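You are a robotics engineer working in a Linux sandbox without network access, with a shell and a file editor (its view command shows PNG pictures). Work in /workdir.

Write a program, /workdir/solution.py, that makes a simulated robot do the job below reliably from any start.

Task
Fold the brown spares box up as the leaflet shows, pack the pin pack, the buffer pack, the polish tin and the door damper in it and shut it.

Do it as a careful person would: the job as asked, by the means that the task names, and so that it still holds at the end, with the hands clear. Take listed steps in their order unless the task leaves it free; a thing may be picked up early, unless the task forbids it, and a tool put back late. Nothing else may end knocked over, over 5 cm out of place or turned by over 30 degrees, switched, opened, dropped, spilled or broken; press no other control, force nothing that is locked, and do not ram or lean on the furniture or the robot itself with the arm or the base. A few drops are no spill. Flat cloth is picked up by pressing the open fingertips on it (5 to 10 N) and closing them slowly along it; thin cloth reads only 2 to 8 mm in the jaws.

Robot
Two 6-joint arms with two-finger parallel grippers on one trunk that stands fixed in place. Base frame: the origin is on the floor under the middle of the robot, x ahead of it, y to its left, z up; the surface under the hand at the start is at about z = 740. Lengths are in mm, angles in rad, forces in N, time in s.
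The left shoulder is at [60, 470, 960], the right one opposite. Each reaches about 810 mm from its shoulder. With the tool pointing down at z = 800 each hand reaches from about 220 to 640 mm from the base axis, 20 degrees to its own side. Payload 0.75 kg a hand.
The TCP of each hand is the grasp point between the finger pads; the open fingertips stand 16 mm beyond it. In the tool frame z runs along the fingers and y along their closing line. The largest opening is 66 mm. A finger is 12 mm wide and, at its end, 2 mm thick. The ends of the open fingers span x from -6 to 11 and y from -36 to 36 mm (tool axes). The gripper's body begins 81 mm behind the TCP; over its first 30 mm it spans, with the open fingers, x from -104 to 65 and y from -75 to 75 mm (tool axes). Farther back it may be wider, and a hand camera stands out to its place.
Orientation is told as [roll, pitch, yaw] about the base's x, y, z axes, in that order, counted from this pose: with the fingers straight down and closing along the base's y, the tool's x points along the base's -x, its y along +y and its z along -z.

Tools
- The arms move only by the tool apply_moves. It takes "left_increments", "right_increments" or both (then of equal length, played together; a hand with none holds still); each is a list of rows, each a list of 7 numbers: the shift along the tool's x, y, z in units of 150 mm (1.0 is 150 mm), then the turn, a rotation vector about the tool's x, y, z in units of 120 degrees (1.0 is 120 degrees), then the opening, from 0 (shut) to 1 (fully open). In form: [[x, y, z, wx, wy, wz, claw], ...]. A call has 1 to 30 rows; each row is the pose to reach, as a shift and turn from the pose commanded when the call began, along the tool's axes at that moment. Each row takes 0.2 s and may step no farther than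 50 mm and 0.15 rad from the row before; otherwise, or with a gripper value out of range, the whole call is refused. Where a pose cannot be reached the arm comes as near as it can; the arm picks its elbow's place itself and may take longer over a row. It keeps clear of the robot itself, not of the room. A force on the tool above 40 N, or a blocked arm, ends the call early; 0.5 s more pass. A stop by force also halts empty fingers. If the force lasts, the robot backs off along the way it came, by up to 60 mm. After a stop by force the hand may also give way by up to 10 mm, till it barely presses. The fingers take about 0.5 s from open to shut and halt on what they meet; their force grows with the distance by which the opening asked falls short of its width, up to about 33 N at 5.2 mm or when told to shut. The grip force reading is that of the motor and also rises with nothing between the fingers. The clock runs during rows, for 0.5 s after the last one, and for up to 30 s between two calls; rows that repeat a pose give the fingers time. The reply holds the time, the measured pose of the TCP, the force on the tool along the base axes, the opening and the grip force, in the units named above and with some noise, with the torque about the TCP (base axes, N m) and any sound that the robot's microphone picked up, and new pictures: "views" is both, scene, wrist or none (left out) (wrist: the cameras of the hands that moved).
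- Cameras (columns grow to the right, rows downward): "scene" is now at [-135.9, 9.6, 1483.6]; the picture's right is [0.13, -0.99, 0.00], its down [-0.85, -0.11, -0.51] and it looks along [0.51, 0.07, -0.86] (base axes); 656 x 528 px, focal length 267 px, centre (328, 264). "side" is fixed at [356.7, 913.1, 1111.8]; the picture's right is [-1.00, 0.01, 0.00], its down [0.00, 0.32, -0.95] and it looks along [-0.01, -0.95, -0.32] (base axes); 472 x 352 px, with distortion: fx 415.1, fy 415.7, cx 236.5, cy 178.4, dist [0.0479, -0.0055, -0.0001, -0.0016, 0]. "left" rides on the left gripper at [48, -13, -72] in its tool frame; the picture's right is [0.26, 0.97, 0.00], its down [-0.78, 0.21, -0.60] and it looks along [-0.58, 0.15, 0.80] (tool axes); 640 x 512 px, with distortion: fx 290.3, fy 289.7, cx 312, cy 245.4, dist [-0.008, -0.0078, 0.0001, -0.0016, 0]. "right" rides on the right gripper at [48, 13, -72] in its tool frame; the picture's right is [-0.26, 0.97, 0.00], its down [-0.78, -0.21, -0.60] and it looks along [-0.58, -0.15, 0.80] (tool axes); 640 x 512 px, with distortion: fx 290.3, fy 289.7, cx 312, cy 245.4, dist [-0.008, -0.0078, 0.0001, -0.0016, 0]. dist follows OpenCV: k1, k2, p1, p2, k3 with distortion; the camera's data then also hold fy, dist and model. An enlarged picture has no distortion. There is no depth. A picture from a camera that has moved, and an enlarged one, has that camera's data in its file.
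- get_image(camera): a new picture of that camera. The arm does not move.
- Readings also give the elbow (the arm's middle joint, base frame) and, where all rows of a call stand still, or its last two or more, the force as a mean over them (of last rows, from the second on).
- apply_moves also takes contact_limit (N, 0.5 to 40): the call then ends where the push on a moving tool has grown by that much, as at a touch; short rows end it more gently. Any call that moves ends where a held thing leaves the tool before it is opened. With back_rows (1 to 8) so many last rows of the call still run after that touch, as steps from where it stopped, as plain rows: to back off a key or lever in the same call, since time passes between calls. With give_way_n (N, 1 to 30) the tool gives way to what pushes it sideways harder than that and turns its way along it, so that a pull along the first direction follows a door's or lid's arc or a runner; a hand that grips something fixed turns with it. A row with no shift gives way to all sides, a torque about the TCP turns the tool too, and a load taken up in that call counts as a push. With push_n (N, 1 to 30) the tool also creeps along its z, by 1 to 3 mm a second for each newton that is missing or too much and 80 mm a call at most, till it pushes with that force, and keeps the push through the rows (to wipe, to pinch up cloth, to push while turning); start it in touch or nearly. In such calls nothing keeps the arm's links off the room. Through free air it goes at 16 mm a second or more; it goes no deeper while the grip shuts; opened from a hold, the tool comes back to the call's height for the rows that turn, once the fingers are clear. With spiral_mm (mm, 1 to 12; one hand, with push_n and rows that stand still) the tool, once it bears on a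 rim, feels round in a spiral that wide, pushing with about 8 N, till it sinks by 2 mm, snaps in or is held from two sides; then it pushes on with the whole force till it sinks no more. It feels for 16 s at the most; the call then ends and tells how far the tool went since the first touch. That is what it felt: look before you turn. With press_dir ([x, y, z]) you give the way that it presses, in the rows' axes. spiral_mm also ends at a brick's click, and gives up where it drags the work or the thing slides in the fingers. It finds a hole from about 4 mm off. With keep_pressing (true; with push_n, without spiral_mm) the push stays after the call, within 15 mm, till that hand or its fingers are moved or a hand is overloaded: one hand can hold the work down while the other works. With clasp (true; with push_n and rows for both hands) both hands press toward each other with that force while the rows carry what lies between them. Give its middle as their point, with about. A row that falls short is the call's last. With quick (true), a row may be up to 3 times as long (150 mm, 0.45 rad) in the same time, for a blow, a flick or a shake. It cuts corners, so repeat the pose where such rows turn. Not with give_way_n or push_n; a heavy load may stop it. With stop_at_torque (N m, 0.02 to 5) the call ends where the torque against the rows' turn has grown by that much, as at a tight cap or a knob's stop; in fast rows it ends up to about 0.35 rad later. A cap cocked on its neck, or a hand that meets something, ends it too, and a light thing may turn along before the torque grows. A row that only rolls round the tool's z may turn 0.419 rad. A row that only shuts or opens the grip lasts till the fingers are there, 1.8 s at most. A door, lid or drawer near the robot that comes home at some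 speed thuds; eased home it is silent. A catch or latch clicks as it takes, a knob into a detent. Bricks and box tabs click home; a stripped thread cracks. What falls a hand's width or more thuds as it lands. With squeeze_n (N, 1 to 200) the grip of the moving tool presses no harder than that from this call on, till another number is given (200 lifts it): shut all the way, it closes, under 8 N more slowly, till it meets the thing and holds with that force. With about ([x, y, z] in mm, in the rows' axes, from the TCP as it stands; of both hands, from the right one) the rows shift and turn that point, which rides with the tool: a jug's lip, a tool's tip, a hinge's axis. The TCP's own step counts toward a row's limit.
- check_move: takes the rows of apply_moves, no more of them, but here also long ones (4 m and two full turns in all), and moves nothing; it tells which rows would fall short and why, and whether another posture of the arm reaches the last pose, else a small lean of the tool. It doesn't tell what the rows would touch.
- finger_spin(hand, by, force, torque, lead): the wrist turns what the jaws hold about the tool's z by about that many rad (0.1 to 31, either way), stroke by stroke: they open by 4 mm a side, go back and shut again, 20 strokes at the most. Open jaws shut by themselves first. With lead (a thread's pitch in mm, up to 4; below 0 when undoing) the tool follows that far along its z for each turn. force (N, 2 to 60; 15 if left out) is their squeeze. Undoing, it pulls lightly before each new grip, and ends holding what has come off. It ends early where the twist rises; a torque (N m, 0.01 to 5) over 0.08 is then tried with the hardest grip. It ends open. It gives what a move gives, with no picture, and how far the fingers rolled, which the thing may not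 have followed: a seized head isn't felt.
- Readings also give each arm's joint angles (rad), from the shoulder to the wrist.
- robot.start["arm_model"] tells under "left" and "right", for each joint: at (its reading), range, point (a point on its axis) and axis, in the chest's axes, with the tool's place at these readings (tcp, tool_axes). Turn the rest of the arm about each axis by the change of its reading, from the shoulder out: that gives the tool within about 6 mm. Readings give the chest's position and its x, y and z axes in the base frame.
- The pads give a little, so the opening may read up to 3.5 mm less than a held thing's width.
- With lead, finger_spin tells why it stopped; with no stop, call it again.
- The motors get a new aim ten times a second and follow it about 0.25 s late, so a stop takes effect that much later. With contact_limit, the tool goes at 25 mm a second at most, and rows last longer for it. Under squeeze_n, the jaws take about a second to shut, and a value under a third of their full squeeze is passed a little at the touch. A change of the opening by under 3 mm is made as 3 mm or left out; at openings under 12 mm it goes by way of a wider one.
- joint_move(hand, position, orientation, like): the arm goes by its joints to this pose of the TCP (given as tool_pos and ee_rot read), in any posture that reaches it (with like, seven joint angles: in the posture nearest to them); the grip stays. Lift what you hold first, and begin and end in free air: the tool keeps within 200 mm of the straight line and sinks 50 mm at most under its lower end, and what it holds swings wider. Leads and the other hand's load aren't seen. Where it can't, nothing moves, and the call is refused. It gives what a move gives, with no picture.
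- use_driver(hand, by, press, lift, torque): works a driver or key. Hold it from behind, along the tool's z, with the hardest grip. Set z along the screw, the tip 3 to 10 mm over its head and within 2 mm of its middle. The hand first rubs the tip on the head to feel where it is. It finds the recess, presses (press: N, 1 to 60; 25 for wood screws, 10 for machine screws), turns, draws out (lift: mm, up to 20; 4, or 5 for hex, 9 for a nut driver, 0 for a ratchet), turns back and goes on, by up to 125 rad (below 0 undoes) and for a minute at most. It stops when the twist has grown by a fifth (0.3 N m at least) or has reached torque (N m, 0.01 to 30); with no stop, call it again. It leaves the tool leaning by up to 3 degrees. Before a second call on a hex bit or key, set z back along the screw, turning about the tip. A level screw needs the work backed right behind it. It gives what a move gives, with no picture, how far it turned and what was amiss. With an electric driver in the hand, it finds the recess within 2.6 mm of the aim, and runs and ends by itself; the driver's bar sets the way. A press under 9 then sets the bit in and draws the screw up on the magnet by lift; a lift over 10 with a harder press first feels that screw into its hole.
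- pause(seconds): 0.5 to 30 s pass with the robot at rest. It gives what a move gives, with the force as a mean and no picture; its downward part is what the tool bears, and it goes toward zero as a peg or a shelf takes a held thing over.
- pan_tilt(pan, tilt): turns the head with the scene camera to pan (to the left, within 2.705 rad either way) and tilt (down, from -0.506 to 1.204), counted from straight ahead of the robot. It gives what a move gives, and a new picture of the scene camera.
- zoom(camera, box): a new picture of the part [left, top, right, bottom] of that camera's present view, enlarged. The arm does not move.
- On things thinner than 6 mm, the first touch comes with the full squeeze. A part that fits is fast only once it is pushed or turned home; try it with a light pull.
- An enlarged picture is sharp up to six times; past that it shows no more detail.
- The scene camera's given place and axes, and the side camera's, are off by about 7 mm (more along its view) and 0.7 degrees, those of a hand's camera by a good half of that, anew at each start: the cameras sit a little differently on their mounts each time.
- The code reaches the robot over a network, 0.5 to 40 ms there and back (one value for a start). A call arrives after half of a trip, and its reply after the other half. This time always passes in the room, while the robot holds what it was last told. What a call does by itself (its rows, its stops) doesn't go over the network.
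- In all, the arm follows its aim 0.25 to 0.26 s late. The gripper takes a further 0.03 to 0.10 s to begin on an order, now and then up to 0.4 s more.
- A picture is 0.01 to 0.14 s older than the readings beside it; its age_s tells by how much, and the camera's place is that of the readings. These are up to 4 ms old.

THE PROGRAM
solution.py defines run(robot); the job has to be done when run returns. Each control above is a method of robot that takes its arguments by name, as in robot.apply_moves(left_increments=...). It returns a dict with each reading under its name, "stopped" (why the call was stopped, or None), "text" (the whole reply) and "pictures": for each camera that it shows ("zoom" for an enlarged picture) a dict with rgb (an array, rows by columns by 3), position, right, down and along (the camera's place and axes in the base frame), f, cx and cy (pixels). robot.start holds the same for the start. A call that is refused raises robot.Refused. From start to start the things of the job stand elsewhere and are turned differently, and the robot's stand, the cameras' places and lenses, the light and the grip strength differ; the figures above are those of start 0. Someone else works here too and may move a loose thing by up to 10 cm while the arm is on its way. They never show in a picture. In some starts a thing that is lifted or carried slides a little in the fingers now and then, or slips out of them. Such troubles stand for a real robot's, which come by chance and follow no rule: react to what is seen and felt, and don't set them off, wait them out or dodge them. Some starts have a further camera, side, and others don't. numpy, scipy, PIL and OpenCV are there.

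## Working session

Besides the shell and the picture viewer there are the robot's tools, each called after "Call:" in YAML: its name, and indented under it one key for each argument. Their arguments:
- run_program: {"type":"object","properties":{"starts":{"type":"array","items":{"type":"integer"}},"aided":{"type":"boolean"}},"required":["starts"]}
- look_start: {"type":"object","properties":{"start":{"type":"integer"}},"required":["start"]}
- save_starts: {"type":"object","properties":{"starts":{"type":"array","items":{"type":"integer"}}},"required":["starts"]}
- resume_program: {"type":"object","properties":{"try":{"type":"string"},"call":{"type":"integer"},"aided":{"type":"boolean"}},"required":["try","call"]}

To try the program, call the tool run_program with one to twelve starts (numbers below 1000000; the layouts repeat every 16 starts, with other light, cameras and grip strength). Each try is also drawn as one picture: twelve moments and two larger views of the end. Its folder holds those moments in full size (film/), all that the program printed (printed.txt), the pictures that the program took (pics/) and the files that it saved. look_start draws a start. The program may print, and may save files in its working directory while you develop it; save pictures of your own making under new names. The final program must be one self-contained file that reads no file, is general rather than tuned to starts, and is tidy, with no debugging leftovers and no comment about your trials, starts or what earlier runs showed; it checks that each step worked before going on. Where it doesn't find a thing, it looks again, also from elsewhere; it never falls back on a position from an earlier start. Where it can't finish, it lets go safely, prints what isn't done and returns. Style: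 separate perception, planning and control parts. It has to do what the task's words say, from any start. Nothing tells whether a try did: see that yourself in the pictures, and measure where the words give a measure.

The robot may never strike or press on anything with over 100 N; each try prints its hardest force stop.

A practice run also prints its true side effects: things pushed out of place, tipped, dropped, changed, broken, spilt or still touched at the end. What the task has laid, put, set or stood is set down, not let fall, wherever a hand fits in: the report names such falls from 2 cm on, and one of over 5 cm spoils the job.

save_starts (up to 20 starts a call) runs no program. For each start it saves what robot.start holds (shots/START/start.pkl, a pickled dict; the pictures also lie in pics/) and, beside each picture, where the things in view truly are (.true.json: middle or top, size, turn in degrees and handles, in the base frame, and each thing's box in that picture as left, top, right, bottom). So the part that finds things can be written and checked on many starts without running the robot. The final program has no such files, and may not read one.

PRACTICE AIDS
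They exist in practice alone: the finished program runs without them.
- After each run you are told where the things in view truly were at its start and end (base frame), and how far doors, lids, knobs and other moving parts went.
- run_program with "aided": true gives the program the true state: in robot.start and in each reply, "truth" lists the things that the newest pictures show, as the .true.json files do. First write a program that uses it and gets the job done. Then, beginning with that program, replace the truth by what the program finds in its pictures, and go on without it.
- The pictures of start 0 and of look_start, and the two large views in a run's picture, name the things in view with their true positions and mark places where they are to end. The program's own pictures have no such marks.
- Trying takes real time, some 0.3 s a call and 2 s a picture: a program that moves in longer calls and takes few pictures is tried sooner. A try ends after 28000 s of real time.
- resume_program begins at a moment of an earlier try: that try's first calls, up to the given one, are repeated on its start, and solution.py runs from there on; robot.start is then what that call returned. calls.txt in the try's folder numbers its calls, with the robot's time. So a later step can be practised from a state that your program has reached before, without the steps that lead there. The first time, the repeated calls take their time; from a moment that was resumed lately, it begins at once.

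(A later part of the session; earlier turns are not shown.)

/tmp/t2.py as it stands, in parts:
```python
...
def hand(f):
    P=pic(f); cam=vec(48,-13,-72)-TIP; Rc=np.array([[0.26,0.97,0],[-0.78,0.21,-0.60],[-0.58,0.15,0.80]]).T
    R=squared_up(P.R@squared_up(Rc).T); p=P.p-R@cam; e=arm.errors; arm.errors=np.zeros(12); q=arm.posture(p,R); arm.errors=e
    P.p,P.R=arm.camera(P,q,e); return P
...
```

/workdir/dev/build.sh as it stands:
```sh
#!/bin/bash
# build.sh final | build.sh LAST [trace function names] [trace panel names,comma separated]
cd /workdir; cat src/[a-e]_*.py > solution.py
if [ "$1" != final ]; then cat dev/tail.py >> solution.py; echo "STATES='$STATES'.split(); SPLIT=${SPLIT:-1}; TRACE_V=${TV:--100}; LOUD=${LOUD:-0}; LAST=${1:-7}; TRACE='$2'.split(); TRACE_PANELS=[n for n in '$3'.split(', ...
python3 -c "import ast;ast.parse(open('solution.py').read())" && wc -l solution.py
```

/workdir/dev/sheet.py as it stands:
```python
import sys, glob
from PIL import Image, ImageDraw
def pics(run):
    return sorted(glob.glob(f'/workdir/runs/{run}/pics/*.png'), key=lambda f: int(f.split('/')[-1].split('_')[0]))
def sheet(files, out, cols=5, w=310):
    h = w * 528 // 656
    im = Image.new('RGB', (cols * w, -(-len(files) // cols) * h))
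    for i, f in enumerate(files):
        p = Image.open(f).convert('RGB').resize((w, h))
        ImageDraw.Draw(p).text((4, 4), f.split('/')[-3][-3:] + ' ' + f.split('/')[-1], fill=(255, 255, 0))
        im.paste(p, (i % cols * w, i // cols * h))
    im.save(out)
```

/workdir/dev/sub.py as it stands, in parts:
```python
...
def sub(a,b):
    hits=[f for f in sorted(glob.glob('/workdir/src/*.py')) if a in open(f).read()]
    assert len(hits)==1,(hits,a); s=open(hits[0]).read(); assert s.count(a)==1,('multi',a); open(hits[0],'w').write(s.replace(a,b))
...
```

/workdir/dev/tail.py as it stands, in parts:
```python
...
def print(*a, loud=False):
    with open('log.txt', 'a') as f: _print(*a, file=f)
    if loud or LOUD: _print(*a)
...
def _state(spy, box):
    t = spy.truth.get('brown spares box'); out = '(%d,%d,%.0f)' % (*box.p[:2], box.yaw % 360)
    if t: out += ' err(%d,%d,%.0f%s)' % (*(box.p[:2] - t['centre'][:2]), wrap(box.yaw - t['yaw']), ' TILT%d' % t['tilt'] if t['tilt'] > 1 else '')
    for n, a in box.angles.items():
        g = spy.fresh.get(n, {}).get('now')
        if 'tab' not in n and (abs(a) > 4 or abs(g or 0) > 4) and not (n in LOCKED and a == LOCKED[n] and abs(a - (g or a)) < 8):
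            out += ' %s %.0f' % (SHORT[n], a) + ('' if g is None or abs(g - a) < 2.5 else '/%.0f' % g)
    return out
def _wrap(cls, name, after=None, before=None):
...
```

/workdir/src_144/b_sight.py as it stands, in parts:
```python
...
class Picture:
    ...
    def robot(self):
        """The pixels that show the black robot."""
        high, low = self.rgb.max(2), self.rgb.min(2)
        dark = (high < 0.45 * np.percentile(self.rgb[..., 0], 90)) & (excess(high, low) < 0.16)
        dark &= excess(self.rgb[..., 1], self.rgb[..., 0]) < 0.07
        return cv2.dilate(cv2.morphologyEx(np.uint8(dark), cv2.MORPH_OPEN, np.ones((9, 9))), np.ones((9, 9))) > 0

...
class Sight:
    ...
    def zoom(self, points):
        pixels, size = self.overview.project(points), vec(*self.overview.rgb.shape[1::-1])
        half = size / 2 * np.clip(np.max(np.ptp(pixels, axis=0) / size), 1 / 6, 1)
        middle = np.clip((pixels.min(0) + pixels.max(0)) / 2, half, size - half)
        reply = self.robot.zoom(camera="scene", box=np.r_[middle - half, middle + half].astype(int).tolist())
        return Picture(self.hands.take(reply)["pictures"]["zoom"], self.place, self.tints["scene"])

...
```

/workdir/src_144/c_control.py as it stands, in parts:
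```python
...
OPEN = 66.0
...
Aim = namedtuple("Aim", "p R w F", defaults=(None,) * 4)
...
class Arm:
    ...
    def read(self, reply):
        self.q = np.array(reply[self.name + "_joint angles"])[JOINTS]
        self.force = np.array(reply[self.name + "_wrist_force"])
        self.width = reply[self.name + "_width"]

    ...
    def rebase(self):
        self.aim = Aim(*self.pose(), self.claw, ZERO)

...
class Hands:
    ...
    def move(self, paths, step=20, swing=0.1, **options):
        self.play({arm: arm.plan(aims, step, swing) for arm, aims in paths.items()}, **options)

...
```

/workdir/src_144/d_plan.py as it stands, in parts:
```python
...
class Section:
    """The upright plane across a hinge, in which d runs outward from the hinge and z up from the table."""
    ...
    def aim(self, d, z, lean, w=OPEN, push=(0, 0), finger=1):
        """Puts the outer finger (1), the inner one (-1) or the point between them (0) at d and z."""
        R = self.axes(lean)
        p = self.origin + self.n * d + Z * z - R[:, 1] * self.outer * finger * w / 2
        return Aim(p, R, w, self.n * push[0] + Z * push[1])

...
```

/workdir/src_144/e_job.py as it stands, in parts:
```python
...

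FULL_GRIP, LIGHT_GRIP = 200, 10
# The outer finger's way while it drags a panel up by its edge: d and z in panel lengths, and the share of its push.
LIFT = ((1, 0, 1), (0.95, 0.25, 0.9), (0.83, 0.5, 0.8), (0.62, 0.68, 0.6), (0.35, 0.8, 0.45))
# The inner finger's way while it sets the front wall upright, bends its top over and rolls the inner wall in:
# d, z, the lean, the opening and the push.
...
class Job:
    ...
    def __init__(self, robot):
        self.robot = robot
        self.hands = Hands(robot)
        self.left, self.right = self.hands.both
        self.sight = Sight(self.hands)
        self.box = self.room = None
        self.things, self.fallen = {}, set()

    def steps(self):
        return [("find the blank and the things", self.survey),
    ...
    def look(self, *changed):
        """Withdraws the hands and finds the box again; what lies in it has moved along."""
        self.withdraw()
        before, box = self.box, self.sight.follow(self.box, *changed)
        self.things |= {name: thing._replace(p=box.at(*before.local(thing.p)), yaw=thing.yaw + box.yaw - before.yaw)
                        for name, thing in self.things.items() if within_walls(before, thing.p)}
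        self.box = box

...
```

```bash
cd /workdir; sed -n '/    # Folding/,/def fold_sides/p;/def fold_back/,/# Packing/p' src/e_job.py; sed -n '/^class Section/,$p' src/d_plan.py; python3 - <<'EOF'
code={'apply_moves':'a','zoom':'Z','get_image':'G','pause':'p','joint_move':'J','pan_tilt':'T'}
L=[l.split() for l in open(f'/workdir/runs/148_start311/calls.txt') if l[0].isdigit()]
seq=''.join(code.get(l[3],'?') for l in L)
for i in range(300,len(seq),50): print(i+1,L[i][1],seq[i:i+50])
EOF
```

```text
    # Folding

    def lean_on(self, holder, push):
        """The holding hand's push, with a level part that takes up that of the other hand."""
        return [Aim(F=Z * holder.aim.F[2] + push)]

    def catch_edge(self, arm, holder, cut, length, lean, push):
        """Sets the outer finger on the table and presses it against a panel's edge; tells where it finds them."""
        hands = self.hands
        hands.settle(arm)
        hands.move({arm: [cut.aim(length + 5, -1.5, lean), Aim(F=-3 * Z)]}, step=4, rest=2)
        hands.bear(arm, 5, tries=2)
        z = cut.outer_finger(arm)[1]
        hands.move({arm: [cut.aim(length, z, lean, push=(0, -5)), cut.aim(length, z, lean, push=(-push, -4))],
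                    holder: self.lean_on(holder, cut.n * push * 0.6)}, step=3, rest=2)
        return vec(cut.outer_finger(arm)[0] - length, z)

    def ease_off(self, arm, holder):
        self.hands.move({arm: [Aim(F=ZERO)], holder: self.lean_on(holder, ZERO)})
        arm.rebase()

    def raise_panel(self, arm, holder, cut, angle, length, lean, pushes):
        """Drags a panel up by its edge; a flat one is first bent a little, so that the finger gets under it."""
        hands = self.hands
        self.travel({arm: cut.aim(length + 5, 110, lean)})
        # From the head, a panel that is raised by a little can look like one that is raised by much.
        if angle > 60 and shows_card(self.sight.from_hand(arm), cut.line(0.75 * length)):
            angle = 0
        if angle > 16:
            hands.move({arm: [cut.aim(*(polar(length, 18) + (10, -13)), lean)]})
            hands.settle(arm, within=2)
            hands.move({arm: [cut.aim(*(polar(length, a) - (3, 13)), lean, push=(-4, 1))
                              for a in (18, 31, 44, 57, 70)]}, step=4)
            return
        hands.move({arm: [cut.aim(length + 5, 12, lean)]})
        found = self.catch_edge(arm, holder, cut, length, lean, pushes[0])
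        hands.move({arm: [cut.aim(*(found + polar(length, a)), lean, push=(-pushes[0], up))
                          for a, up in ((0, 1), (8, 2), (16, 1), (24, 0), (31, -1))]}, step=3)
        self.ease_off(arm, holder)
        hands.move({arm: [Aim(arm.aim.p + Z * 8), cut.aim(length + 9, length * 0.65, lean),
                          cut.aim(length + 5, 12, lean)]}, step=10)
        found = self.catch_edge(arm, holder, cut, length, lean, pushes[1])
        hands.move({arm: [cut.aim(*(found + vec(d, z) * length), lean, push=(-pushes[1] * share, 0))
                          for d, z, share in LIFT]}, step=3 + length / 80)

    def crease(self, name, cut, length, top, seconds, leans=(6, 6)):
        """Folds a panel past upright with the right hand, so that it stays about upright when it springs back."""
        hands, arm, holder = self.hands, self.right, self.left
        radius, force = length - 8, 7.8

        def arc(angle, w, push=0.0):
            return cut.aim(*polar(radius, angle), np.interp(angle, (80, 125), leans), w, polar(push, angle + 90))

        cut.slanted(arm, length - 25, leans[0])
        self.raise_panel(arm, holder, cut.cornerwise(), self.angle(name), length, leans[0], (16, 16))
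        hands.move({arm: [arc(90, OPEN, force), arc(min(top, 112), 50, force)],
                    holder: self.lean_on(holder, cut.n * force * 0.6)}, step=5)
        last = 0
        for _ in range(8):
            now = bearing(cut.outer_finger(arm)) % 360 + 1
            if now > top - 3 or norm(arm.force) > 27:
                break
            force, last = min(force + min(4, (top - now) / 4) * (now < last + 8), 22), now
            hands.move({arm: [arc(min(top, now + 17), 32, force)],
                        holder: self.lean_on(holder, cut.n * min(12, 0.7 * polar(force, now)[1]))}, step=5, rest=2)
        if seconds:
            hands.wait(seconds)
        hands.move({arm: [arc(angle, 32) for angle in (150, 125, 100, 80, 60) if angle < top],
                    holder: self.lean_on(holder, ZERO)}, step=6)
        hands.rise(arm)

    def fold_sides(self):
    def fold_back(self):
        self.persist(lambda: self.angle("back wall") > 14, self.raise_back_wall, {"back wall": 90, "lid": 60})

    def raise_back_wall(self):
        hands, arm, holder, length = self.hands, self.right, self.left, 246.4
        box = self.bring("walls")
        point = box.at(30, -5, CARD / 2)
        self.press(holder, point, stance(holder, [point, point + Z * 70], box.V, 20, cross(box.V, Z)), 20)
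        cut = Section(box.at(-30, 81.6), box.V, Y)
        self.travel({arm: cut.aim(length + 5, 110, 12)})
        hands.move({arm: [cut.aim(length + 5, 12, 12)]})
        found = self.catch_edge(arm, holder, cut, length, 12, 13) + (51, 0)
        hands.move({arm: [cut.aim(*(found + polar(length - 51, a)), 12, push=polar(2, a + 90) - polar(13, a))
                          for a in (0, 5, 10, 16, 22, 27, 31)]}, step=6)
        self.ease_off(arm, holder)
        hands.move({arm: [cut.aim(length + 15, 90, 12), cut.aim(length + 15, 8, 40)]})
        self.swing_up(cut, length, 198, 103, rest=2)

    def swing_up(self, cut, length, radius, top, rest):
        """Gets the outer finger under the lid's raised edge, swings the lid up and lets it back."""
        hands, arm = self.hands, self.right
        hands.settle(arm, within=2)
        hands.move({arm: [cut.aim(length - 10, 4, 40),
                          *(cut.aim(*(polar(length, a) - polar(length - radius + more, 47)), 40)
                            for a, more in ((11, 7), (20, 5), (33, 3), (47, 0)))]}, step=10)
        hands.move({arm: [cut.aim(*polar(radius, a), lean) for a, lean in ((58, 35), (70, 30), (85, 22), (top, 21))]},
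                   step=12, rest=rest)
        hands.move({arm: [cut.aim(*polar(radius + more, a), lean) for more, a, lean in
                          ((13, 80, 22), (11, 65, 30), (8, 50, 35), (18, 38, 40), (290 - radius, 35, 40))]})

    # Packing
class Section:
    """The upright plane across a hinge, in which d runs outward from the hinge and z up from the table."""

    def __init__(self, origin, outward, closing):
        self.origin, self.n = origin, outward
        self.outer = np.sign(outward @ closing)
        self.slant = self.twist = ZERO

    def axes(self, lean):
        return frame(self.slant - Z - self.n * tan(lean), (self.n + self.twist) * self.outer)

    def slanted(self, arm, d, lean):
        """Slants the tool along the hinge: a little to leave the other hand room, and as far as it takes to reach d."""
        along = cross(Z, self.n)
        along *= np.sign(along @ (self.origin - arm.shoulder))
        self.slant = along * tan(least_tilt(arm, [self.origin + self.n * d],
                                            lambda tilt: frame(along * tan(tilt) - Z - self.n * tan(lean),
                                                               self.n * self.outer), 8))
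        return self

    def cornerwise(self):
        """With the slanted tool turned so that a fingertip's lowest corner leads; a higher one slips off an edge."""
        cut = copy(self)
        cut.twist = -unit(self.slant) * tan(11)
        return cut

    def aim(self, d, z, lean, w=OPEN, push=(0, 0), finger=1):
        """Puts the outer finger (1), the inner one (-1) or the point between them (0) at d and z."""
        R = self.axes(lean)
        p = self.origin + self.n * d + Z * z - R[:, 1] * self.outer * finger * w / 2
        return Aim(p, R, w, self.n * push[0] + Z * push[1])

    def line(self, d):
        """Points on the table, along the hinge and so far from it."""
        return self.origin + self.n * d + np.outer(range(-20, 21, 5), cross(Z, self.n))

    def place(self, p):
        return vec((p - self.origin) @ self.n, p[2] - self.origin[2])

    def outer_finger(self, arm):
        p, R = arm.pose()
        return self.place(p + R[:, 1] * self.outer * arm.width / 2)
301 530.3 aaaaaaaaaaaaaaaaaZZaZaaaaaaaaaaaaaaaaaaaaaaaaaaaaa
351 628.5 aaaaaaZZaZaaaaaaaaaaaaaaaaaaaaaaaZZaZaaaaaaaaaaaaa
401 725.9 aaaaaaaaaZZaZaaaaaaaaaaaaaaaaaaaaaaaZa
```

View /workdir/runs/148_start311/film.png

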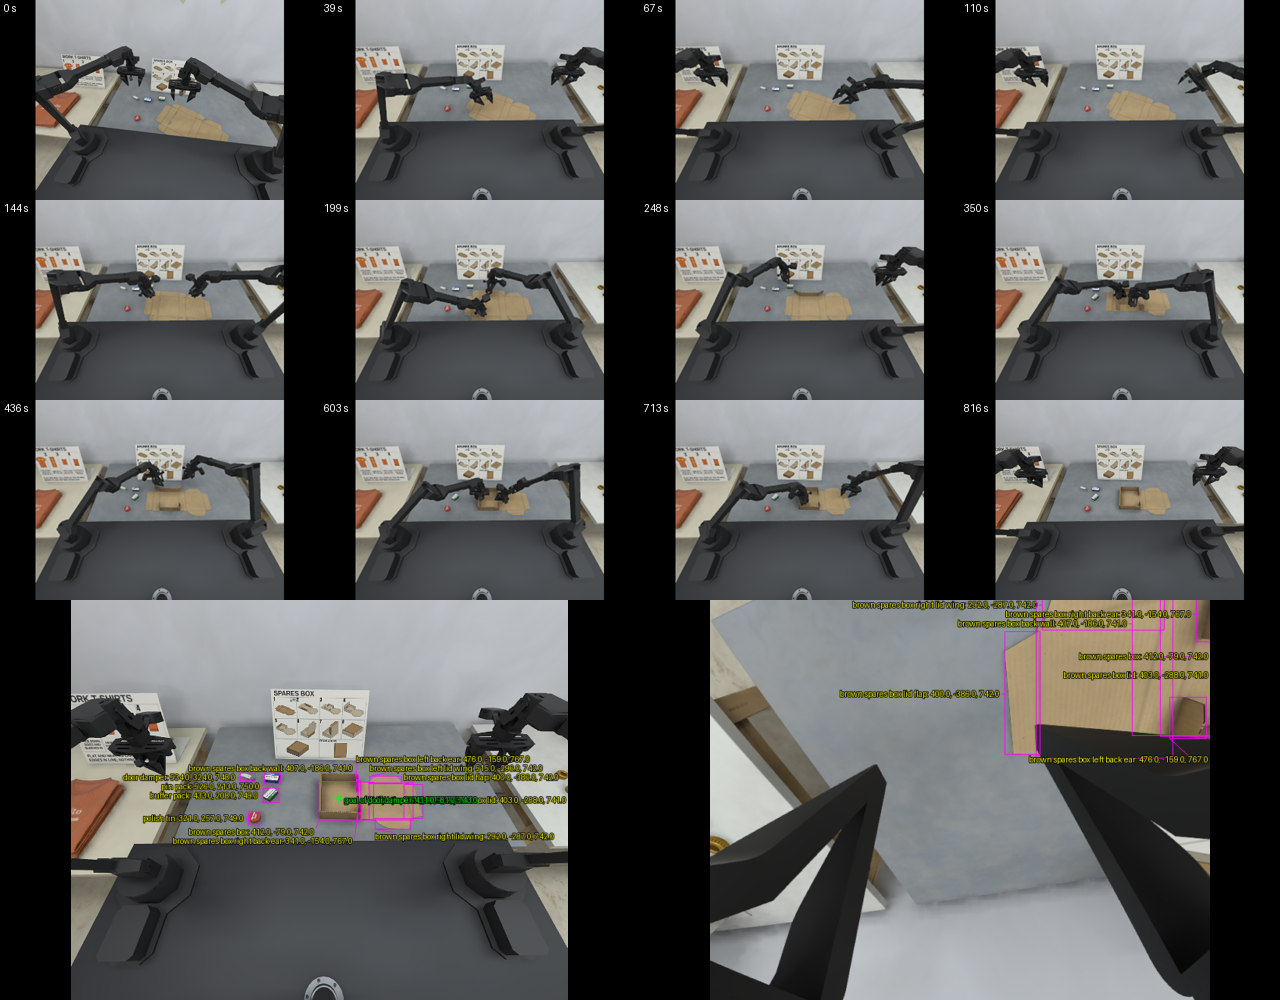

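```bash
cd /workdir && TV=300 dev/build.sh 4 "raise_back_wall catch_edge swing_up" "back wall,lid,flap"; grep -h -B0 -A6 "^STEP 4" runs/1[12]*/log.txt | grep -c "see"; for f in runs/1[0-4]*/log.txt; do awk -v f=$f '/^STEP 4/{on=1;n=0;next} /^STEP 5|^END|^FAILED/{if(on&&n>1)print f,n; on=0} on&&/ see /{n++}' $f; done
```

```text
2357 solution.py
13
```

Call:
run_program:
  starts: [311]
  aided: true

```text
start 311: the program ran to its end; ended at 713 s after 477 calls; force stops 0; side effects: none; picture: runs/149_start311/film.png
truly, at the start (base frame, mm): brown spares box middle [332.0, -94.0, 741.0], turned 155.0 degrees; pin pack middle [526.0, 213.0, 750.0], turned -97.0 degrees; brown spares box inside top [331.0, -95.0, 743.0], turned 155.0 degrees; buffer pack middle [553.0, 88.0, 749.0], turned 89.0 degrees; polish tin middle [321.0, 257.0, 749.0], turned 172.0 degrees; door damper middle [534.0, 324.0, 748.0], turned -114.0 degrees; brown spares box right side middle [221.0, -42.0, 741.0], turned to 0.0 degrees (shut 90.0, open 0.0); brown spares box right front ear middle [266.0, 55.0, 741.0], turned to -0.0 degrees (shut 90.0, open 0.0); brown spares box front wall middle [377.0, 4.0, 741.0], turned to -0.0 degrees (shut 90.0, open 0.0); brown spares box wall top middle [389.0, 30.0, 741.0], turned to -0.0 degrees (shut 90.0, open 0.0); brown spares box right back ear middle [176.0, -139.0, 741.0], turned to 0.0 degrees (shut 90.0, open 0.0); brown spares box back wall middle [287.0, -191.0, 741.0], turned to -0.0 degrees (shut 90.0, open 0.0); brown spares box inner wall middle [401.0, 56.0, 741.0], turned to -0.0 degrees (shut 90.0, open 0.0); brown spares box left side middle [443.0, -145.0, 741.0], turned to 0.0 degrees (shut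 90.0, open 0.0); brown spares box left front ear middle [488.0, -47.0, 741.0], turned to -0.0 degrees (shut 90.0, open 0.0); brown spares box left back ear middle [398.0, -242.0, 741.0], turned to 0.0 degrees (shut 90.0, open 0.0)
truly, at the end (base frame, mm): brown spares box middle [407.0, -71.0, 741.0], turned 179.0 degrees; pin pack middle [526.0, 213.0, 750.0], turned -97.0 degrees; brown spares box inside top [407.0, -73.0, 743.0], turned 179.0 degrees; buffer pack middle [433.0, 212.0, 749.0], turned 146.0 degrees; polish tin middle [321.0, 257.0, 749.0], turned 172.0 degrees; door damper middle [534.0, 324.0, 748.0], turned -114.0 degrees; brown spares box lid flap middle [401.0, -320.0, 890.0], turned to 1.4 degrees (shut 90.0, open 0.0); brown spares box right lid wing middle [291.0, -251.0, 824.0], turned to 0.1 degrees (shut 90.0, open 0.0); brown spares box lid middle [403.0, -251.0, 822.0], turned to 13.2 degrees (shut 90.0, open 0.0); brown spares box left lid wing middle [514.0, -256.0, 824.0], turned to 0.1 degrees (shut 90.0, open 0.0); brown spares box back wall middle [404.0, -175.0, 755.0], turned to 31.2 degrees (shut 90.0, open 0.0); brown spares box right back ear middle [337.0, -147.0, 767.0], turned to 91.6 degrees (shut 90.0, open 0.0); brown spares box left back ear middle [473.0, -148.0, 767.0], turned to 94.6 degrees (shut 90.0, open 0.0)
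truly, parts that move: brown spares box right side turns from 90 (shut) to 0 (open) degrees: 0 at the start, 0 to 157.2 on the way, 90 at the end; brown spares box right front ear turns from 90 (shut) to 0 (open) degrees: -0 at the start, -66.6 to 146.1 on the way, 89.6 at the end; brown spares box front wall turns from 90 (shut) to 0 (open) degrees: -0 at the start, -0 to 90.5 on the way, 89.5 at the end; brown spares box wall top turns from 90 (shut) to 0 (open) degrees: -0 at the start, -0.1 to 98 on the way, 84.4 at the end; brown spares box right back ear turns from 90 (shut) to 0 (open) degrees: 0 at the start, -66.6 to 157.1 on the way, 91.6 at the end; brown spares box back wall turns from 90 (shut) to 0 (open) degrees: -0 at the start, -1 to 81.9 on the way, 31.2 at the end; brown spares box inner wall turns from 90 (shut) to 0 (open) degrees: -0 at the start, -1.5 to 109.4 on the way, 94.8 at the end; brown spares box left side turns from 90 (shut) to 0 (open) degrees: 0 at the start, 0 to 157.9 on the way, 90.1 at the end
END call 473 t 712 BW 31 li 13 nbe 92 fbe 95 | pol(94,-321,8) pin(-111,-280,9) buf(-18,-278,8) doo(-117,-391,7)
```

```bash
cd /workdir && sed -n '/^STEP 3/,$p' runs/149_start311/log.txt | grep -v "catch_edg" | cut -c1-150 | head -12;  sed -n '/^STEP 4/,$p' runs/149_start311/log.txt | cut -c1-150 | head -24; ls state | grep ^311_ | sort -t_ -k2 -n | tail -3; sed -n 355,362p runs/148_start311/calls.txt
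```

```text
STEP 3 roll the front wall in call 311 t 501
   #358 see (402,-67,179) err(3,4,0) FW 38 top 7 IW 6 ns 93 nfe 84 nbe 92 fs 93 ffe 84 fbe 95
   mark 359
   #381 heard: click, click
   #395 see (408,-64,179) err(3,4,1) nbe 92 fbe 95
   truth nbe 92 fbe 95 | pol(94,-319,8) pin(-111,-279,9) buf(-18,-276,8) doo(-116,-391,7)
STEP 4 fold the back wall up call 400 t 642
  #409 raise_bac:2011 li -0 fl 0 | r(-31 300 19) F(0 0 1) w66 | 406 -70 178
  #423 raise_bac:2013 li 0 fl -0 | r(-32 298 8) F(-2 14 -3) w66 | 406 -70 179
  #425 raise_bac:2013 li 5 fl -0 | r(-32 298 26) F(0 15 -1) w66 | 406 -70 179
  #427 raise_bac:2013 li 9 fl 2 | r(-32 295 44) F(0 13 -1) w66 | 406 -70 179
  #429 raise_bac:2013 BW 1 li 14 fl 6 | r(-32 290 63) F(0 13 1) w66 | 406 -70 179
STEP 4 fold the back wall up call 400 t 642
  #409 raise_bac:2011 li -0 fl 0 | r(-31 300 19) F(0 0 1) w66 | 406 -70 178
  #414 catch_edg:1777 li -0 fl -0 | r(-31 299 7) F(0 2 8) w66 | 406 -70 178
  #416 catch_edg:1777 li -0 fl -0 | r(-32 300 7) F(0 0 13) w65 | 406 -70 178
  #419 catch_edg:1780 li -0 fl -0 | r(-31 299 7) F(-3 5 -1) w66 l(29 -3 2) F(2 -11 25) w0 | 406 -70 178
  #421 catch_edg:1780 li 0 fl -0 | r(-31 298 7) F(-1 17 -2) w66 l(28 -4 2) F(1 -12 27) w0 | 406 -70 178
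  #423 raise_bac:2013 li 0 fl -0 | r(-32 298 8) F(-2 14 -3) w66 | 406 -70 179
  #425 raise_bac:2013 li 5 fl -0 | r(-32 298 26) F(0 15 -1) w66 | 406 -70 179
  #427 raise_bac:2013 li 9 fl 2 | r(-32 295 44) F(0 13 -1) w66 | 406 -70 179
  #429 raise_bac:2013 BW 1 li 14 fl 6 | r(-32 290 63) F(0 13 1) w66 | 406 -70 179
  #431 raise_bac:2013 BW 0 li 21 fl 7 | r(-32 282 84) F(-2 11 1) w66 | 406 -70 179
  #433 raise_bac:2013 BW 0 li 27 fl 7 | r(-32 275 99) F(-1 11 2) w66 | 406 -70 179
  #435 raise_bac:2013 BW -0 li 31 fl 7 | r(-32 268 111) F(-1 12 3) w66 | 406 -70 179
  #438 raise_bac:2016 BW -0 fl 1 | r(-32 309 98) F(0 0 1) w66 | 406 -70 179
  #440 raise_bac:2016 BW -0 li 6 fl 1 | r(-29 318 28) F(2 0 0) w66 | 406 -70 179
  #442 swing_up:2023 li 6 fl 1 | r(-30 292 24) F(0 0 2) w66 | 406 -70 179
  #444 swing_up:2023 li 13 fl 1 | r(-30 260 27) F(-2 0 -2) w66 | 406 -70 179
  #446 swing_up:2023 li 18 fl 1 | r(-29 250 66) F(-3 0 -2) w66 | 406 -70 179
  #448 swing_up:2023 li 26 fl 2 | r(-29 227 117) F(0 0 -2) w66 | 406 -70 179
  #450 swing_up:2023 BW 26 li 29 fl 1 | r(-29 192 165) F(-1 0 -4) w66 | 406 -70 179
  #452 swing_up:2026 BW 36 li 30 fl 1 | r(-30 160 186) F(0 0 -3) w66 | 406 -70 179
  #454 swing_up:2026 BW 48 li 31 fl 1 | r(-30 121 202) F(3 3 -1) w66 | 406 -70 179
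  #456 swing_up:2026 BW 62 li 31 fl 1 | r(-30 69 209) F(4 4 -2) w66 | 406 -70 179
  #458 swing_up:2026 BW 82 li 30 fl 1 | r(-29 6 202) F(3 4 0) w66 | 406 -70 179
311_576.9.pkl
311_641.6.pkl
311_712.5.pkl
355 635.0 s apply_moves
356 639.4 s apply_moves
357 639.4 s zoom
358 639.7 s zoom
359 644.5 s apply_moves
360 644.5 s zoom
361 645.8 s apply_moves
362 646.5 s apply_moves
```

```bash
cd /workdir && cat > dev/hook_311.py <<'EOF'
job.hands.adrift = False
for a in job.hands.both: a.sent = a.q; a.claw = min(OPEN, a.width); a.rebase()
job.hands.adrift = True
job.look(); print(_state(SPY, job.box), loud=True)
EOF
STATES="311_641.6" HOOK="$(cat dev/hook_311.py)" SPLIT=0 TV=300 dev/build.sh 4 "raise_back_wall catch_edge" "back wall,lid,flap"; sed -n 358,384p runs/148_start311/calls.txt | awk '{printf "%s %s %s | ", $1,$2,substr($4,1,1)}'; sed -n '/def bear/,/^$/p;/def settle/,/^$/p' src/c_control.py
```

```text
2360 solution.py
358 639.7 z | 359 644.5 a | 360 644.5 z | 361 645.8 a | 362 646.5 a | 363 648.5 a | 364 649.6 a | 365 651.9 a | 366 653.4 a | 367 654.2 a | 368 655.0 a | 369 655.8 a | 370 656.5 a | 371 658.5 a | 372 659.6 a | 373 660.7 a | 374 662.9 a | 375 668.0 a | 376 669.2 a | 377 671.5 a | 378 677.1 a | 379 682.1 a | 380 686.8 a | 381 688.4 a | 382 690.3 a | 383 694.7 a | 384 694.8 z |     def settle(self, *arms, within=1.0):
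        """Takes out what error friction has left."""
        for _ in range(4):
            scripts = {}
            for arm in arms:
                if norm(arm.pose()[0] - arm.aim.p) > within:
                    error = arm.joints(arm.aim.p, arm.aim.R, arm.q) - arm.q
                    low, high = arm.chain.slack(arm.q)
                    lead = np.where(error > 0, np.maximum(high, arm.sent - arm.q), np.minimum(low, arm.sent - arm.q))
                    moves = np.abs(error) > vec(1, 1, 1.5, 3, 3, 6) / 1000
                    scripts[arm] = [(np.where(moves, arm.q + lead + error, arm.sent), arm.claw)]
            if scripts:
                self.play(scripts)

    def bear(self, arm, force, tries=4):
        """Makes a fingertip that rests on something press straight down with this force."""
        for _ in range(tries):
            error = arm.force - force * Z
            if abs(error[2]) < 3 and norm(error[:2]) < 6:
                break
            error *= (0.6, 0.6, 0.9)
            self.play({arm: [(arm.sent + arm.strain(arm.q, error * min(1, 12 / norm(error))), arm.claw)]}, rest=2)
        arm.aim = arm.aim._replace(p=arm.pose()[0], F=-force * Z)
```

Call:
resume_program:
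  try: "148_start311"
  call: 357
  aided: true

```text
start 311: the program ran to its end; ended at 700 s after 39 calls; force stops 0; side effects: none; picture: runs/150_start311/film.png
truly, at the start (base frame, mm): brown spares box middle [332.0, -94.0, 741.0], turned 155.0 degrees; pin pack middle [526.0, 213.0, 750.0], turned -97.0 degrees; brown spares box inside top [331.0, -95.0, 743.0], turned 155.0 degrees; buffer pack middle [553.0, 88.0, 749.0], turned 89.0 degrees; polish tin middle [321.0, 257.0, 749.0], turned 172.0 degrees; door damper middle [534.0, 324.0, 748.0], turned -114.0 degrees; brown spares box right side middle [221.0, -42.0, 741.0], turned to 0.0 degrees (shut 90.0, open 0.0); brown spares box right front ear middle [266.0, 55.0, 741.0], turned to -0.0 degrees (shut 90.0, open 0.0); brown spares box front wall middle [377.0, 4.0, 741.0], turned to -0.0 degrees (shut 90.0, open 0.0); brown spares box wall top middle [389.0, 30.0, 741.0], turned to -0.0 degrees (shut 90.0, open 0.0); brown spares box right back ear middle [176.0, -139.0, 741.0], turned to 0.0 degrees (shut 90.0, open 0.0); brown spares box back wall middle [287.0, -191.0, 741.0], turned to -0.0 degrees (shut 90.0, open 0.0); brown spares box inner wall middle [401.0, 56.0, 741.0], turned to -0.0 degrees (shut 90.0, open 0.0); brown spares box left side middle [443.0, -145.0, 741.0], turned to 0.0 degrees (shut 90.0, open 0.0); brown spares box left front ear middle [488.0, -47.0, 741.0], turned to -0.0 degrees (shut 90.0, open 0.0); brown spares box left back ear middle [398.0, -242.0, 741.0], turned to 0.0 degrees (shut 90.0, open 0.0)
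truly, at the end (base frame, mm): brown spares box middle [408.0, -72.0, 741.0], turned 178.0 degrees; pin pack middle [526.0, 213.0, 750.0], turned -97.0 degrees; brown spares box inside top [408.0, -74.0, 743.0], turned 178.0 degrees; buffer pack middle [433.0, 208.0, 749.0], turned 145.0 degrees; polish tin middle [321.0, 257.0, 749.0], turned 172.0 degrees; door damper middle [534.0, 324.0, 748.0], turned -114.0 degrees; brown spares box lid flap middle [398.0, -322.0, 889.0], turned to 1.4 degrees (shut 90.0, open 0.0); brown spares box right lid wing middle [289.0, -250.0, 824.0], turned to 0.1 degrees (shut 90.0, open 0.0); brown spares box lid middle [401.0, -252.0, 821.0], turned to 12.2 degrees (shut 90.0, open 0.0); brown spares box left lid wing middle [512.0, -259.0, 824.0], turned to 0.1 degrees (shut 90.0, open 0.0); brown spares box back wall middle [404.0, -175.0, 755.0], turned to 31.6 degrees (shut 90.0, open 0.0); brown spares box right back ear middle [337.0, -147.0, 767.0], turned to 91.9 degrees (shut 90.0, open 0.0); brown spares box left back ear middle [472.0, -152.0, 767.0], turned to 91.7 degrees (shut 90.0, open 0.0)
truly, parts that move: brown spares box right side turns from 90 (shut) to 0 (open) degrees: 0 at the start, 0 to 156.4 on the way, 90 at the end; brown spares box right front ear turns from 90 (shut) to 0 (open) degrees: -0 at the start, -64 to 150.2 on the way, 89.6 at the end; brown spares box front wall turns from 90 (shut) to 0 (open) degrees: -0 at the start, -0 to 90.7 on the way, 89.5 at the end; brown spares box wall top turns from 90 (shut) to 0 (open) degrees: -0 at the start, -0.1 to 97.6 on the way, 84.7 at the end; brown spares box right back ear turns from 90 (shut) to 0 (open) degrees: 0 at the start, -63.9 to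 158 on the way, 91.9 at the end; brown spares box back wall turns from 90 (shut) to 0 (open) degrees: -0 at the start, -0.6 to 82.8 on the way, 31.6 at the end; brown spares box inner wall turns from 90 (shut) to 0 (open) degrees: -0 at the start, -1.5 to 109.1 on the way, 94.5 at the end; brown spares box left side turns from 90 (shut) to 0 (open) degrees: 0 at the start, 0 to 158.2 on the way, 90.1 at the end
(407,-65,178) err(2,4,1) nbe 92 fbe 95/92
END call 435 t 699 BW 32 li 12 nbe 92 fbe 92 | pol(100,-321,8) pin(-106,-284,9) buf(-13,-276,8) doo(-110,-395,7)
```

```bash
cd /workdir && cat > solution.py <<'EOF'
from PIL import Image
def run(robot):
    s = robot.start
    print({k: s[k] for k in ('time', 'right_tool_pos', 'right_wrist_force', 'right_width')})
    Image.fromarray(robot.get_image(camera='right')['pictures']['right']['rgb']).save('hand.png')
    r = robot.zoom(camera='scene', box=[400, 220, 510, 308])
    Image.fromarray(r['pictures']['zoom']['rgb']).save('head.png')
    print([(t['name'][-12:], t['centre'], t.get('now')) for t in r['truth'] if 'flap' in t['name']])
EOF
```

```text
(no output)
```

Call:
resume_program:
  try: "148_start311"
  call: 374
  aided: true

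```text
start 311: the program ran to its end; ended at 663 s after 2 calls; force stops 0; side effects: spares box is still touched; spares box flap is still touched; picture: runs/151_start311/film.png
truly, at the start (base frame, mm): brown spares box middle [332.0, -94.0, 741.0], turned 155.0 degrees; pin pack middle [526.0, 213.0, 750.0], turned -97.0 degrees; brown spares box inside top [331.0, -95.0, 743.0], turned 155.0 degrees; buffer pack middle [553.0, 88.0, 749.0], turned 89.0 degrees; polish tin middle [321.0, 257.0, 749.0], turned 172.0 degrees; door damper middle [534.0, 324.0, 748.0], turned -114.0 degrees; brown spares box right side middle [221.0, -42.0, 741.0], turned to 0.0 degrees (shut 90.0, open 0.0); brown spares box right front ear middle [266.0, 55.0, 741.0], turned to -0.0 degrees (shut 90.0, open 0.0); brown spares box front wall middle [377.0, 4.0, 741.0], turned to -0.0 degrees (shut 90.0, open 0.0); brown spares box wall top middle [389.0, 30.0, 741.0], turned to -0.0 degrees (shut 90.0, open 0.0); brown spares box right back ear middle [176.0, -139.0, 741.0], turned to 0.0 degrees (shut 90.0, open 0.0); brown spares box back wall middle [287.0, -191.0, 741.0], turned to -0.0 degrees (shut 90.0, open 0.0); brown spares box inner wall middle [401.0, 56.0, 741.0], turned to -0.0 degrees (shut 90.0, open 0.0); brown spares box left side middle [443.0, -145.0, 741.0], turned to 0.0 degrees (shut 90.0, open 0.0); brown spares box left front ear middle [488.0, -47.0, 741.0], turned to -0.0 degrees (shut 90.0, open 0.0); brown spares box left back ear middle [398.0, -242.0, 741.0], turned to 0.0 degrees (shut 90.0, open 0.0)
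truly, at the end (base frame, mm): brown spares box middle [408.0, -72.0, 741.0], turned 178.0 degrees; pin pack middle [526.0, 213.0, 750.0], turned -97.0 degrees; brown spares box inside top [408.0, -74.0, 743.0], turned 178.0 degrees; buffer pack middle [433.0, 208.0, 749.0], turned 145.0 degrees; polish tin middle [321.0, 257.0, 749.0], turned 172.0 degrees; door damper middle [534.0, 324.0, 748.0], turned -114.0 degrees; brown spares box lid flap middle [395.0, -378.0, 741.0], turned to -0.0 degrees (shut 90.0, open 0.0); brown spares box right side middle [311.0, -68.0, 767.0], turned to 90.0 degrees (shut 90.0, open 0.0); brown spares box front wall middle [411.0, 10.0, 767.0], turned to 89.5 degrees (shut 90.0, open 0.0); brown spares box wall top middle [411.0, 7.0, 793.0], turned to 84.7 degrees (shut 90.0, open 0.0); brown spares box lid middle [399.0, -281.0, 741.0], turned to -0.0 degrees (shut 90.0, open 0.0); brown spares box right back ear middle [336.0, -146.0, 767.0], turned to 91.9 degrees (shut 90.0, open 0.0); brown spares box left lid wing middle [510.0, -289.0, 742.0], turned to 0.1 degrees (shut 90.0, open 0.0); brown spares box back wall middle [403.0, -179.0, 741.0], turned to 0.0 degrees (shut 90.0, open 0.0); brown spares box left side middle [504.0, -76.0, 767.0], turned to 90.1 degrees (shut 90.0, open 0.0); brown spares box left back ear middle [472.0, -152.0, 767.0], turned to 91.7 degrees (shut 90.0, open 0.0)
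truly, parts that move: brown spares box right side turns from 90 (shut) to 0 (open) degrees: 0 at the start, 0 to 90 on the way, 90 at the end; brown spares box right front ear turns from 90 (shut) to 0 (open) degrees: -0 at the start, -0 to -0 on the way, -0 at the end; brown spares box front wall turns from 90 (shut) to 0 (open) degrees: -0 at the start, -0 to 89.5 on the way, 89.5 at the end; brown spares box wall top turns from 90 (shut) to 0 (open) degrees: -0 at the start, -0 to 84.7 on the way, 84.7 at the end; brown spares box right back ear turns from 90 (shut) to 0 (open) degrees: 0 at the start, 0 to 91.9 on the way, 91.9 at the end; brown spares box back wall turns from 90 (shut) to 0 (open) degrees: -0 at the start, -0 to -0 on the way, 0 at the end; brown spares box inner wall turns from 90 (shut) to 0 (open) degrees: -0 at the start, -0 to 94.5 on the way, 94.5 at the end; brown spares box left side turns from 90 (shut) to 0 (open) degrees: 0 at the start, 0 to 90.1 on the way, 90.1 at the end
{'time': 662.9, 'right_tool_pos': [421.7, -360.1, 764.5], 'right_wrist_force': [-2.6, -11.3, 11.2], 'right_width': 66.0}
[('box lid flap', [395.0, -378.0, 741.0], -0.0)]
```

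```bash
cd /workdir && dev/build.sh final; PYTHONPATH=dev python3 - <<'EOF'
from sheet import *
sheet(['/workdir/runs/151_start311/hand.png','/workdir/runs/151_start311/head.png'],'/tmp/t.png',2,640)
EOF
grep -n "catch_edge\|length + 5\|length + 9" src/e_job.py
```

```text
2227 solution.py
374:    def catch_edge(self, arm, holder, cut, length, lean, push):
378:        hands.move({arm: [cut.aim(length + 5, -1.5, lean), Aim(F=-3 * Z)]}, step=4, rest=2)
392:        self.travel({arm: cut.aim(length + 5, 110, lean)})
402:        hands.move({arm: [cut.aim(length + 5, 12, lean)]})
403:        found = self.catch_edge(arm, holder, cut, length, lean, pushes[0])
407:        hands.move({arm: [Aim(arm.aim.p + Z * 8), cut.aim(length + 9, length * 0.65, lean),
408:                          cut.aim(length + 5, 12, lean)]}, step=10)
409:        found = self.catch_edge(arm, holder, cut, length, lean, pushes[1])
611:        self.travel({arm: cut.aim(length + 5, 110, 12)})
612:        hands.move({arm: [cut.aim(length + 5, 12, 12)]})
613:        found = self.catch_edge(arm, holder, cut, length, 12, 13) + (51, 0)
```

View /tmp/t.png

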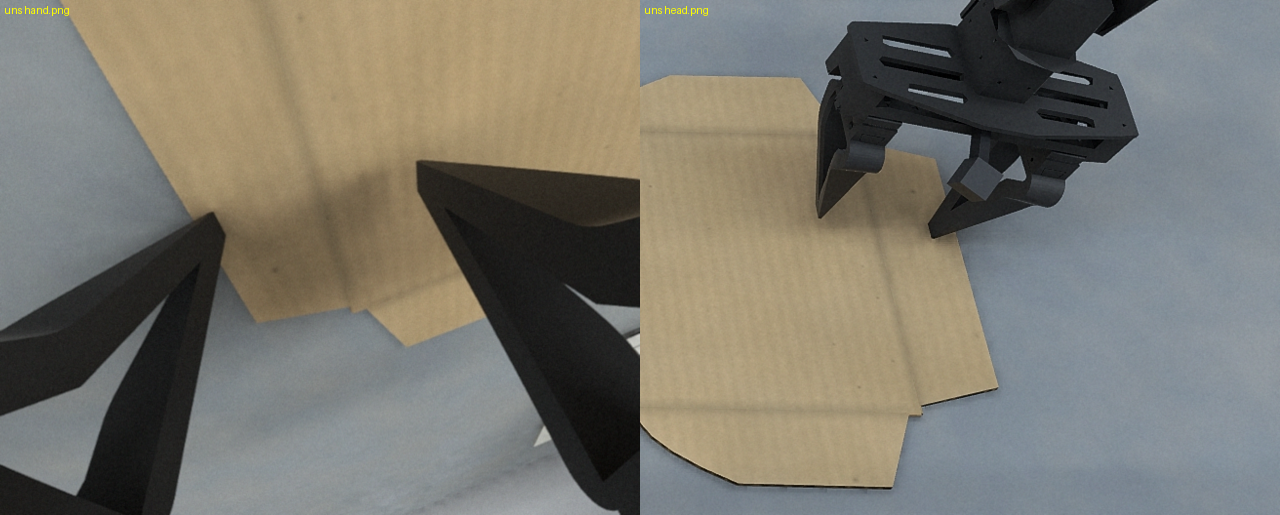

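```bash
cd /workdir && PYTHONPATH=dev python3 - <<'EOF'
from sub import *
sub('''FULL_GRIP, LIGHT_GRIP = 200, 10
''','''FULL_GRIP, LIGHT_GRIP = 200, 10
# How far beyond a panel's edge a fingertip is set down: farther at every other go, lest it land on the card again.
LEEWAYS = 5, 10
''')
sub('''        self.things, self.fallen = {}, set()
''','''        self.things, self.fallen = {}, set()
        self.leeway = LEEWAYS[0]
''')
sub('''        for _ in range(tries):
            if done():
                return
            try:
''','''        for attempt in range(tries):
            if done():
                return
            self.leeway = LEEWAYS[attempt % 2]
            try:
''')
sub('''[cut.aim(length + 5, -1.5, lean), Aim(F=-3 * Z)]''','''[cut.aim(length + self.leeway, -1.5, lean), Aim(F=-3 * Z)]''')
sub('''        hands.move({arm: [cut.aim(length + 5, 12, lean)]})
''','''        hands.move({arm: [cut.aim(length + self.leeway, 12, lean)]})
''')
sub('''cut.aim(length + 9, length * 0.65, lean),
                          cut.aim(length + 5, 12, lean)]}, step=10)''','''cut.aim(length + self.leeway + 4, length * 0.65, lean),
                          cut.aim(length + self.leeway, 12, lean)]}, step=10)''')
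sub('''        hands.move({arm: [cut.aim(length + 5, 12, 12)]})
''','''        hands.move({arm: [cut.aim(length + self.leeway, 12, 12)]})
''')
sub('''self.raise_back_wall, {"back wall": 90, "lid": 60})''','''self.raise_back_wall, {"back wall": 90, "lid": 60}, tries=5)''')
EOF
grep -n -A1 "self.persist" src/e_job.py | cut -c1-150
cat > dev/hook_311b.py <<'EOF'
exec(open('/workdir/dev/hook_311.py').read(), globals(), locals())
def _off(self, origin, outward, closing, f=Section.__init__): f(self, origin - outward * 4, outward, closing)
Section.__init__ = _off
_wrap(Job, 'catch_edge', after=lambda job, r, *a: print('   catch leeway', job.leeway, 'found', r, loud=True))
EOF
STATES="311_641.6" HOOK="$(cat dev/hook_311b.py)" dev/build.sh 4
```

```text
446:            self.persist(lambda: self.angle(side + " side") > 85.5, lambda: self.fold_side(side),
447-                         {side + " side": 120}, {side + " front ear": 20}, {side + " back ear": 20}, tries=5)
--
460:            self.persist(lambda: self.angle(name) > least, lambda: self.fold_ear(side, end), {name: 125})
461-
--
500:        self.persist(lambda: self.angle("front wall") > 24, self.raise_front_wall, *hinges, tries=4)
501-        self.hands.clicks = 0
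502:        self.persist(lambda: self.box.locked, self.lock_front_wall, *hinges, tries=10)
503-
--
607:        self.persist(lambda: self.angle("back wall") > 14, self.raise_back_wall, {"back wall": 90, "lid": 60}, tries=5)
608-
--
678:        self.persist(lambda: self.angle("flap") > 38, self.fold_flap, lying, {"flap": 120}, tries=5)
679-        for side in ("far", "near"):
--
681:            self.persist(lambda: self.angle(name) > 86, lambda: self.fold_wing(side), lying, {name: 135}, tries=5)
682-
--
722:        self.persist(self.is_shut, lambda: self.press_lid() if self.lid_angle() > 140 else self.shut_lid(),
723-                     *LID_HINGES, tries=4)
--
748:        self.persist(lambda: self.lid_angle() < 30, self.flatten_lid, *LID_HINGES)
749-        self.look(*({f"{side} {part}": 135} for side, part in product(SIGN, ("back ear", "wing"))))
2364 solution.py
```

Call:
resume_program:
  try: "148_start311"
  call: 357
  aided: true

```text
start 311: the program ran to its end; ended at 761 s after 65 calls; force stops 0; side effects: none; picture: runs/152_start311/film.png
truly, at the start (base frame, mm): brown spares box middle [332.0, -94.0, 741.0], turned 155.0 degrees; pin pack middle [526.0, 213.0, 750.0], turned -97.0 degrees; brown spares box inside top [331.0, -95.0, 743.0], turned 155.0 degrees; buffer pack middle [553.0, 88.0, 749.0], turned 89.0 degrees; polish tin middle [321.0, 257.0, 749.0], turned 172.0 degrees; door damper middle [534.0, 324.0, 748.0], turned -114.0 degrees; brown spares box right side middle [221.0, -42.0, 741.0], turned to 0.0 degrees (shut 90.0, open 0.0); brown spares box right front ear middle [266.0, 55.0, 741.0], turned to -0.0 degrees (shut 90.0, open 0.0); brown spares box front wall middle [377.0, 4.0, 741.0], turned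 to -0.0 degrees (shut 90.0, open 0.0); brown spares box wall top middle [389.0, 30.0, 741.0], turned to -0.0 degrees (shut 90.0, open 0.0); brown spares box right back ear middle [176.0, -139.0, 741.0], turned to 0.0 degrees (shut 90.0, open 0.0); brown spares box back wall middle [287.0, -191.0, 741.0], turned to -0.0 degrees (shut 90.0, open 0.0); brown spares box inner wall middle [401.0, 56.0, 741.0], turned to -0.0 degrees (shut 90.0, open 0.0); brown spares box left side middle [443.0, -145.0, 741.0], turned to 0.0 degrees (shut 90.0, open 0.0); brown spares box left front ear middle [488.0, -47.0, 741.0], turned to -0.0 degrees (shut 90.0, open 0.0); brown spares box left back ear middle [398.0, -242.0, 741.0], turned to 0.0 degrees (shut 90.0, open 0.0)
truly, at the end (base frame, mm): brown spares box middle [408.0, -74.0, 741.0], turned 178.0 degrees; pin pack middle [526.0, 213.0, 750.0], turned -97.0 degrees; brown spares box inside top [408.0, -75.0, 743.0], turned 178.0 degrees; buffer pack middle [433.0, 208.0, 749.0], turned 145.0 degrees; polish tin middle [321.0, 257.0, 749.0], turned 172.0 degrees; door damper middle [534.0, 324.0, 748.0], turned -114.0 degrees; brown spares box lid flap middle [399.0, -323.0, 890.0], turned to 1.4 degrees (shut 90.0, open 0.0); brown spares box right lid wing middle [290.0, -252.0, 824.0], turned to 0.1 degrees (shut 90.0, open 0.0); brown spares box lid middle [401.0, -253.0, 822.0], turned to 12.0 degrees (shut 90.0, open 0.0); brown spares box left lid wing middle [513.0, -260.0, 824.0], turned to 0.1 degrees (shut 90.0, open 0.0); brown spares box back wall middle [404.0, -177.0, 755.0], turned to 32.1 degrees (shut 90.0, open 0.0); brown spares box right back ear middle [337.0, -148.0, 767.0], turned to 91.9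 degrees (shut 90.0, open 0.0); brown spares box left back ear middle [473.0, -153.0, 767.0], turned to 91.7 degrees (shut 90.0, open 0.0)
truly, parts that move: brown spares box right side turns from 90 (shut) to 0 (open) degrees: 0 at the start, 0 to 90 on the way, 90 at the end; brown spares box right front ear turns from 90 (shut) to 0 (open) degrees: -0 at the start, -0 to -0 on the way, -0 at the end; brown spares box front wall turns from 90 (shut) to 0 (open) degrees: -0 at the start, -0 to 89.5 on the way, 89.5 at the end; brown spares box wall top turns from 90 (shut) to 0 (open) degrees: -0 at the start, -0 to 84.7 on the way, 84.7 at the end; brown spares box right back ear turns from 90 (shut) to 0 (open) degrees: 0 at the start, 0 to 91.9 on the way, 91.9 at the end; brown spares box back wall turns from 90 (shut) to 0 (open) degrees: -0 at the start, -0 to 84.1 on the way, 32.1 at the end; brown spares box inner wall turns from 90 (shut) to 0 (open) degrees: -0 at the start, -0 to 94.5 on the way, 94.5 at the end; brown spares box left side turns from 90 (shut) to 0 (open) degrees: 0 at the start, 0 to 90.1 on the way, 90.1 at the end
(407,-65,178) err(2,4,1) nbe 92 fbe 95/92
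   catch leeway 5 found [-11.9   2.6]
   catch leeway 10 found [ 8.9 -0.4]
END call 461 t 761 BW 32 li 12 nbe 92 fbe 92 | pol(99,-323,8) pin(-106,-285,9) buf(-13,-277,8) doo(-111,-396,7)
```

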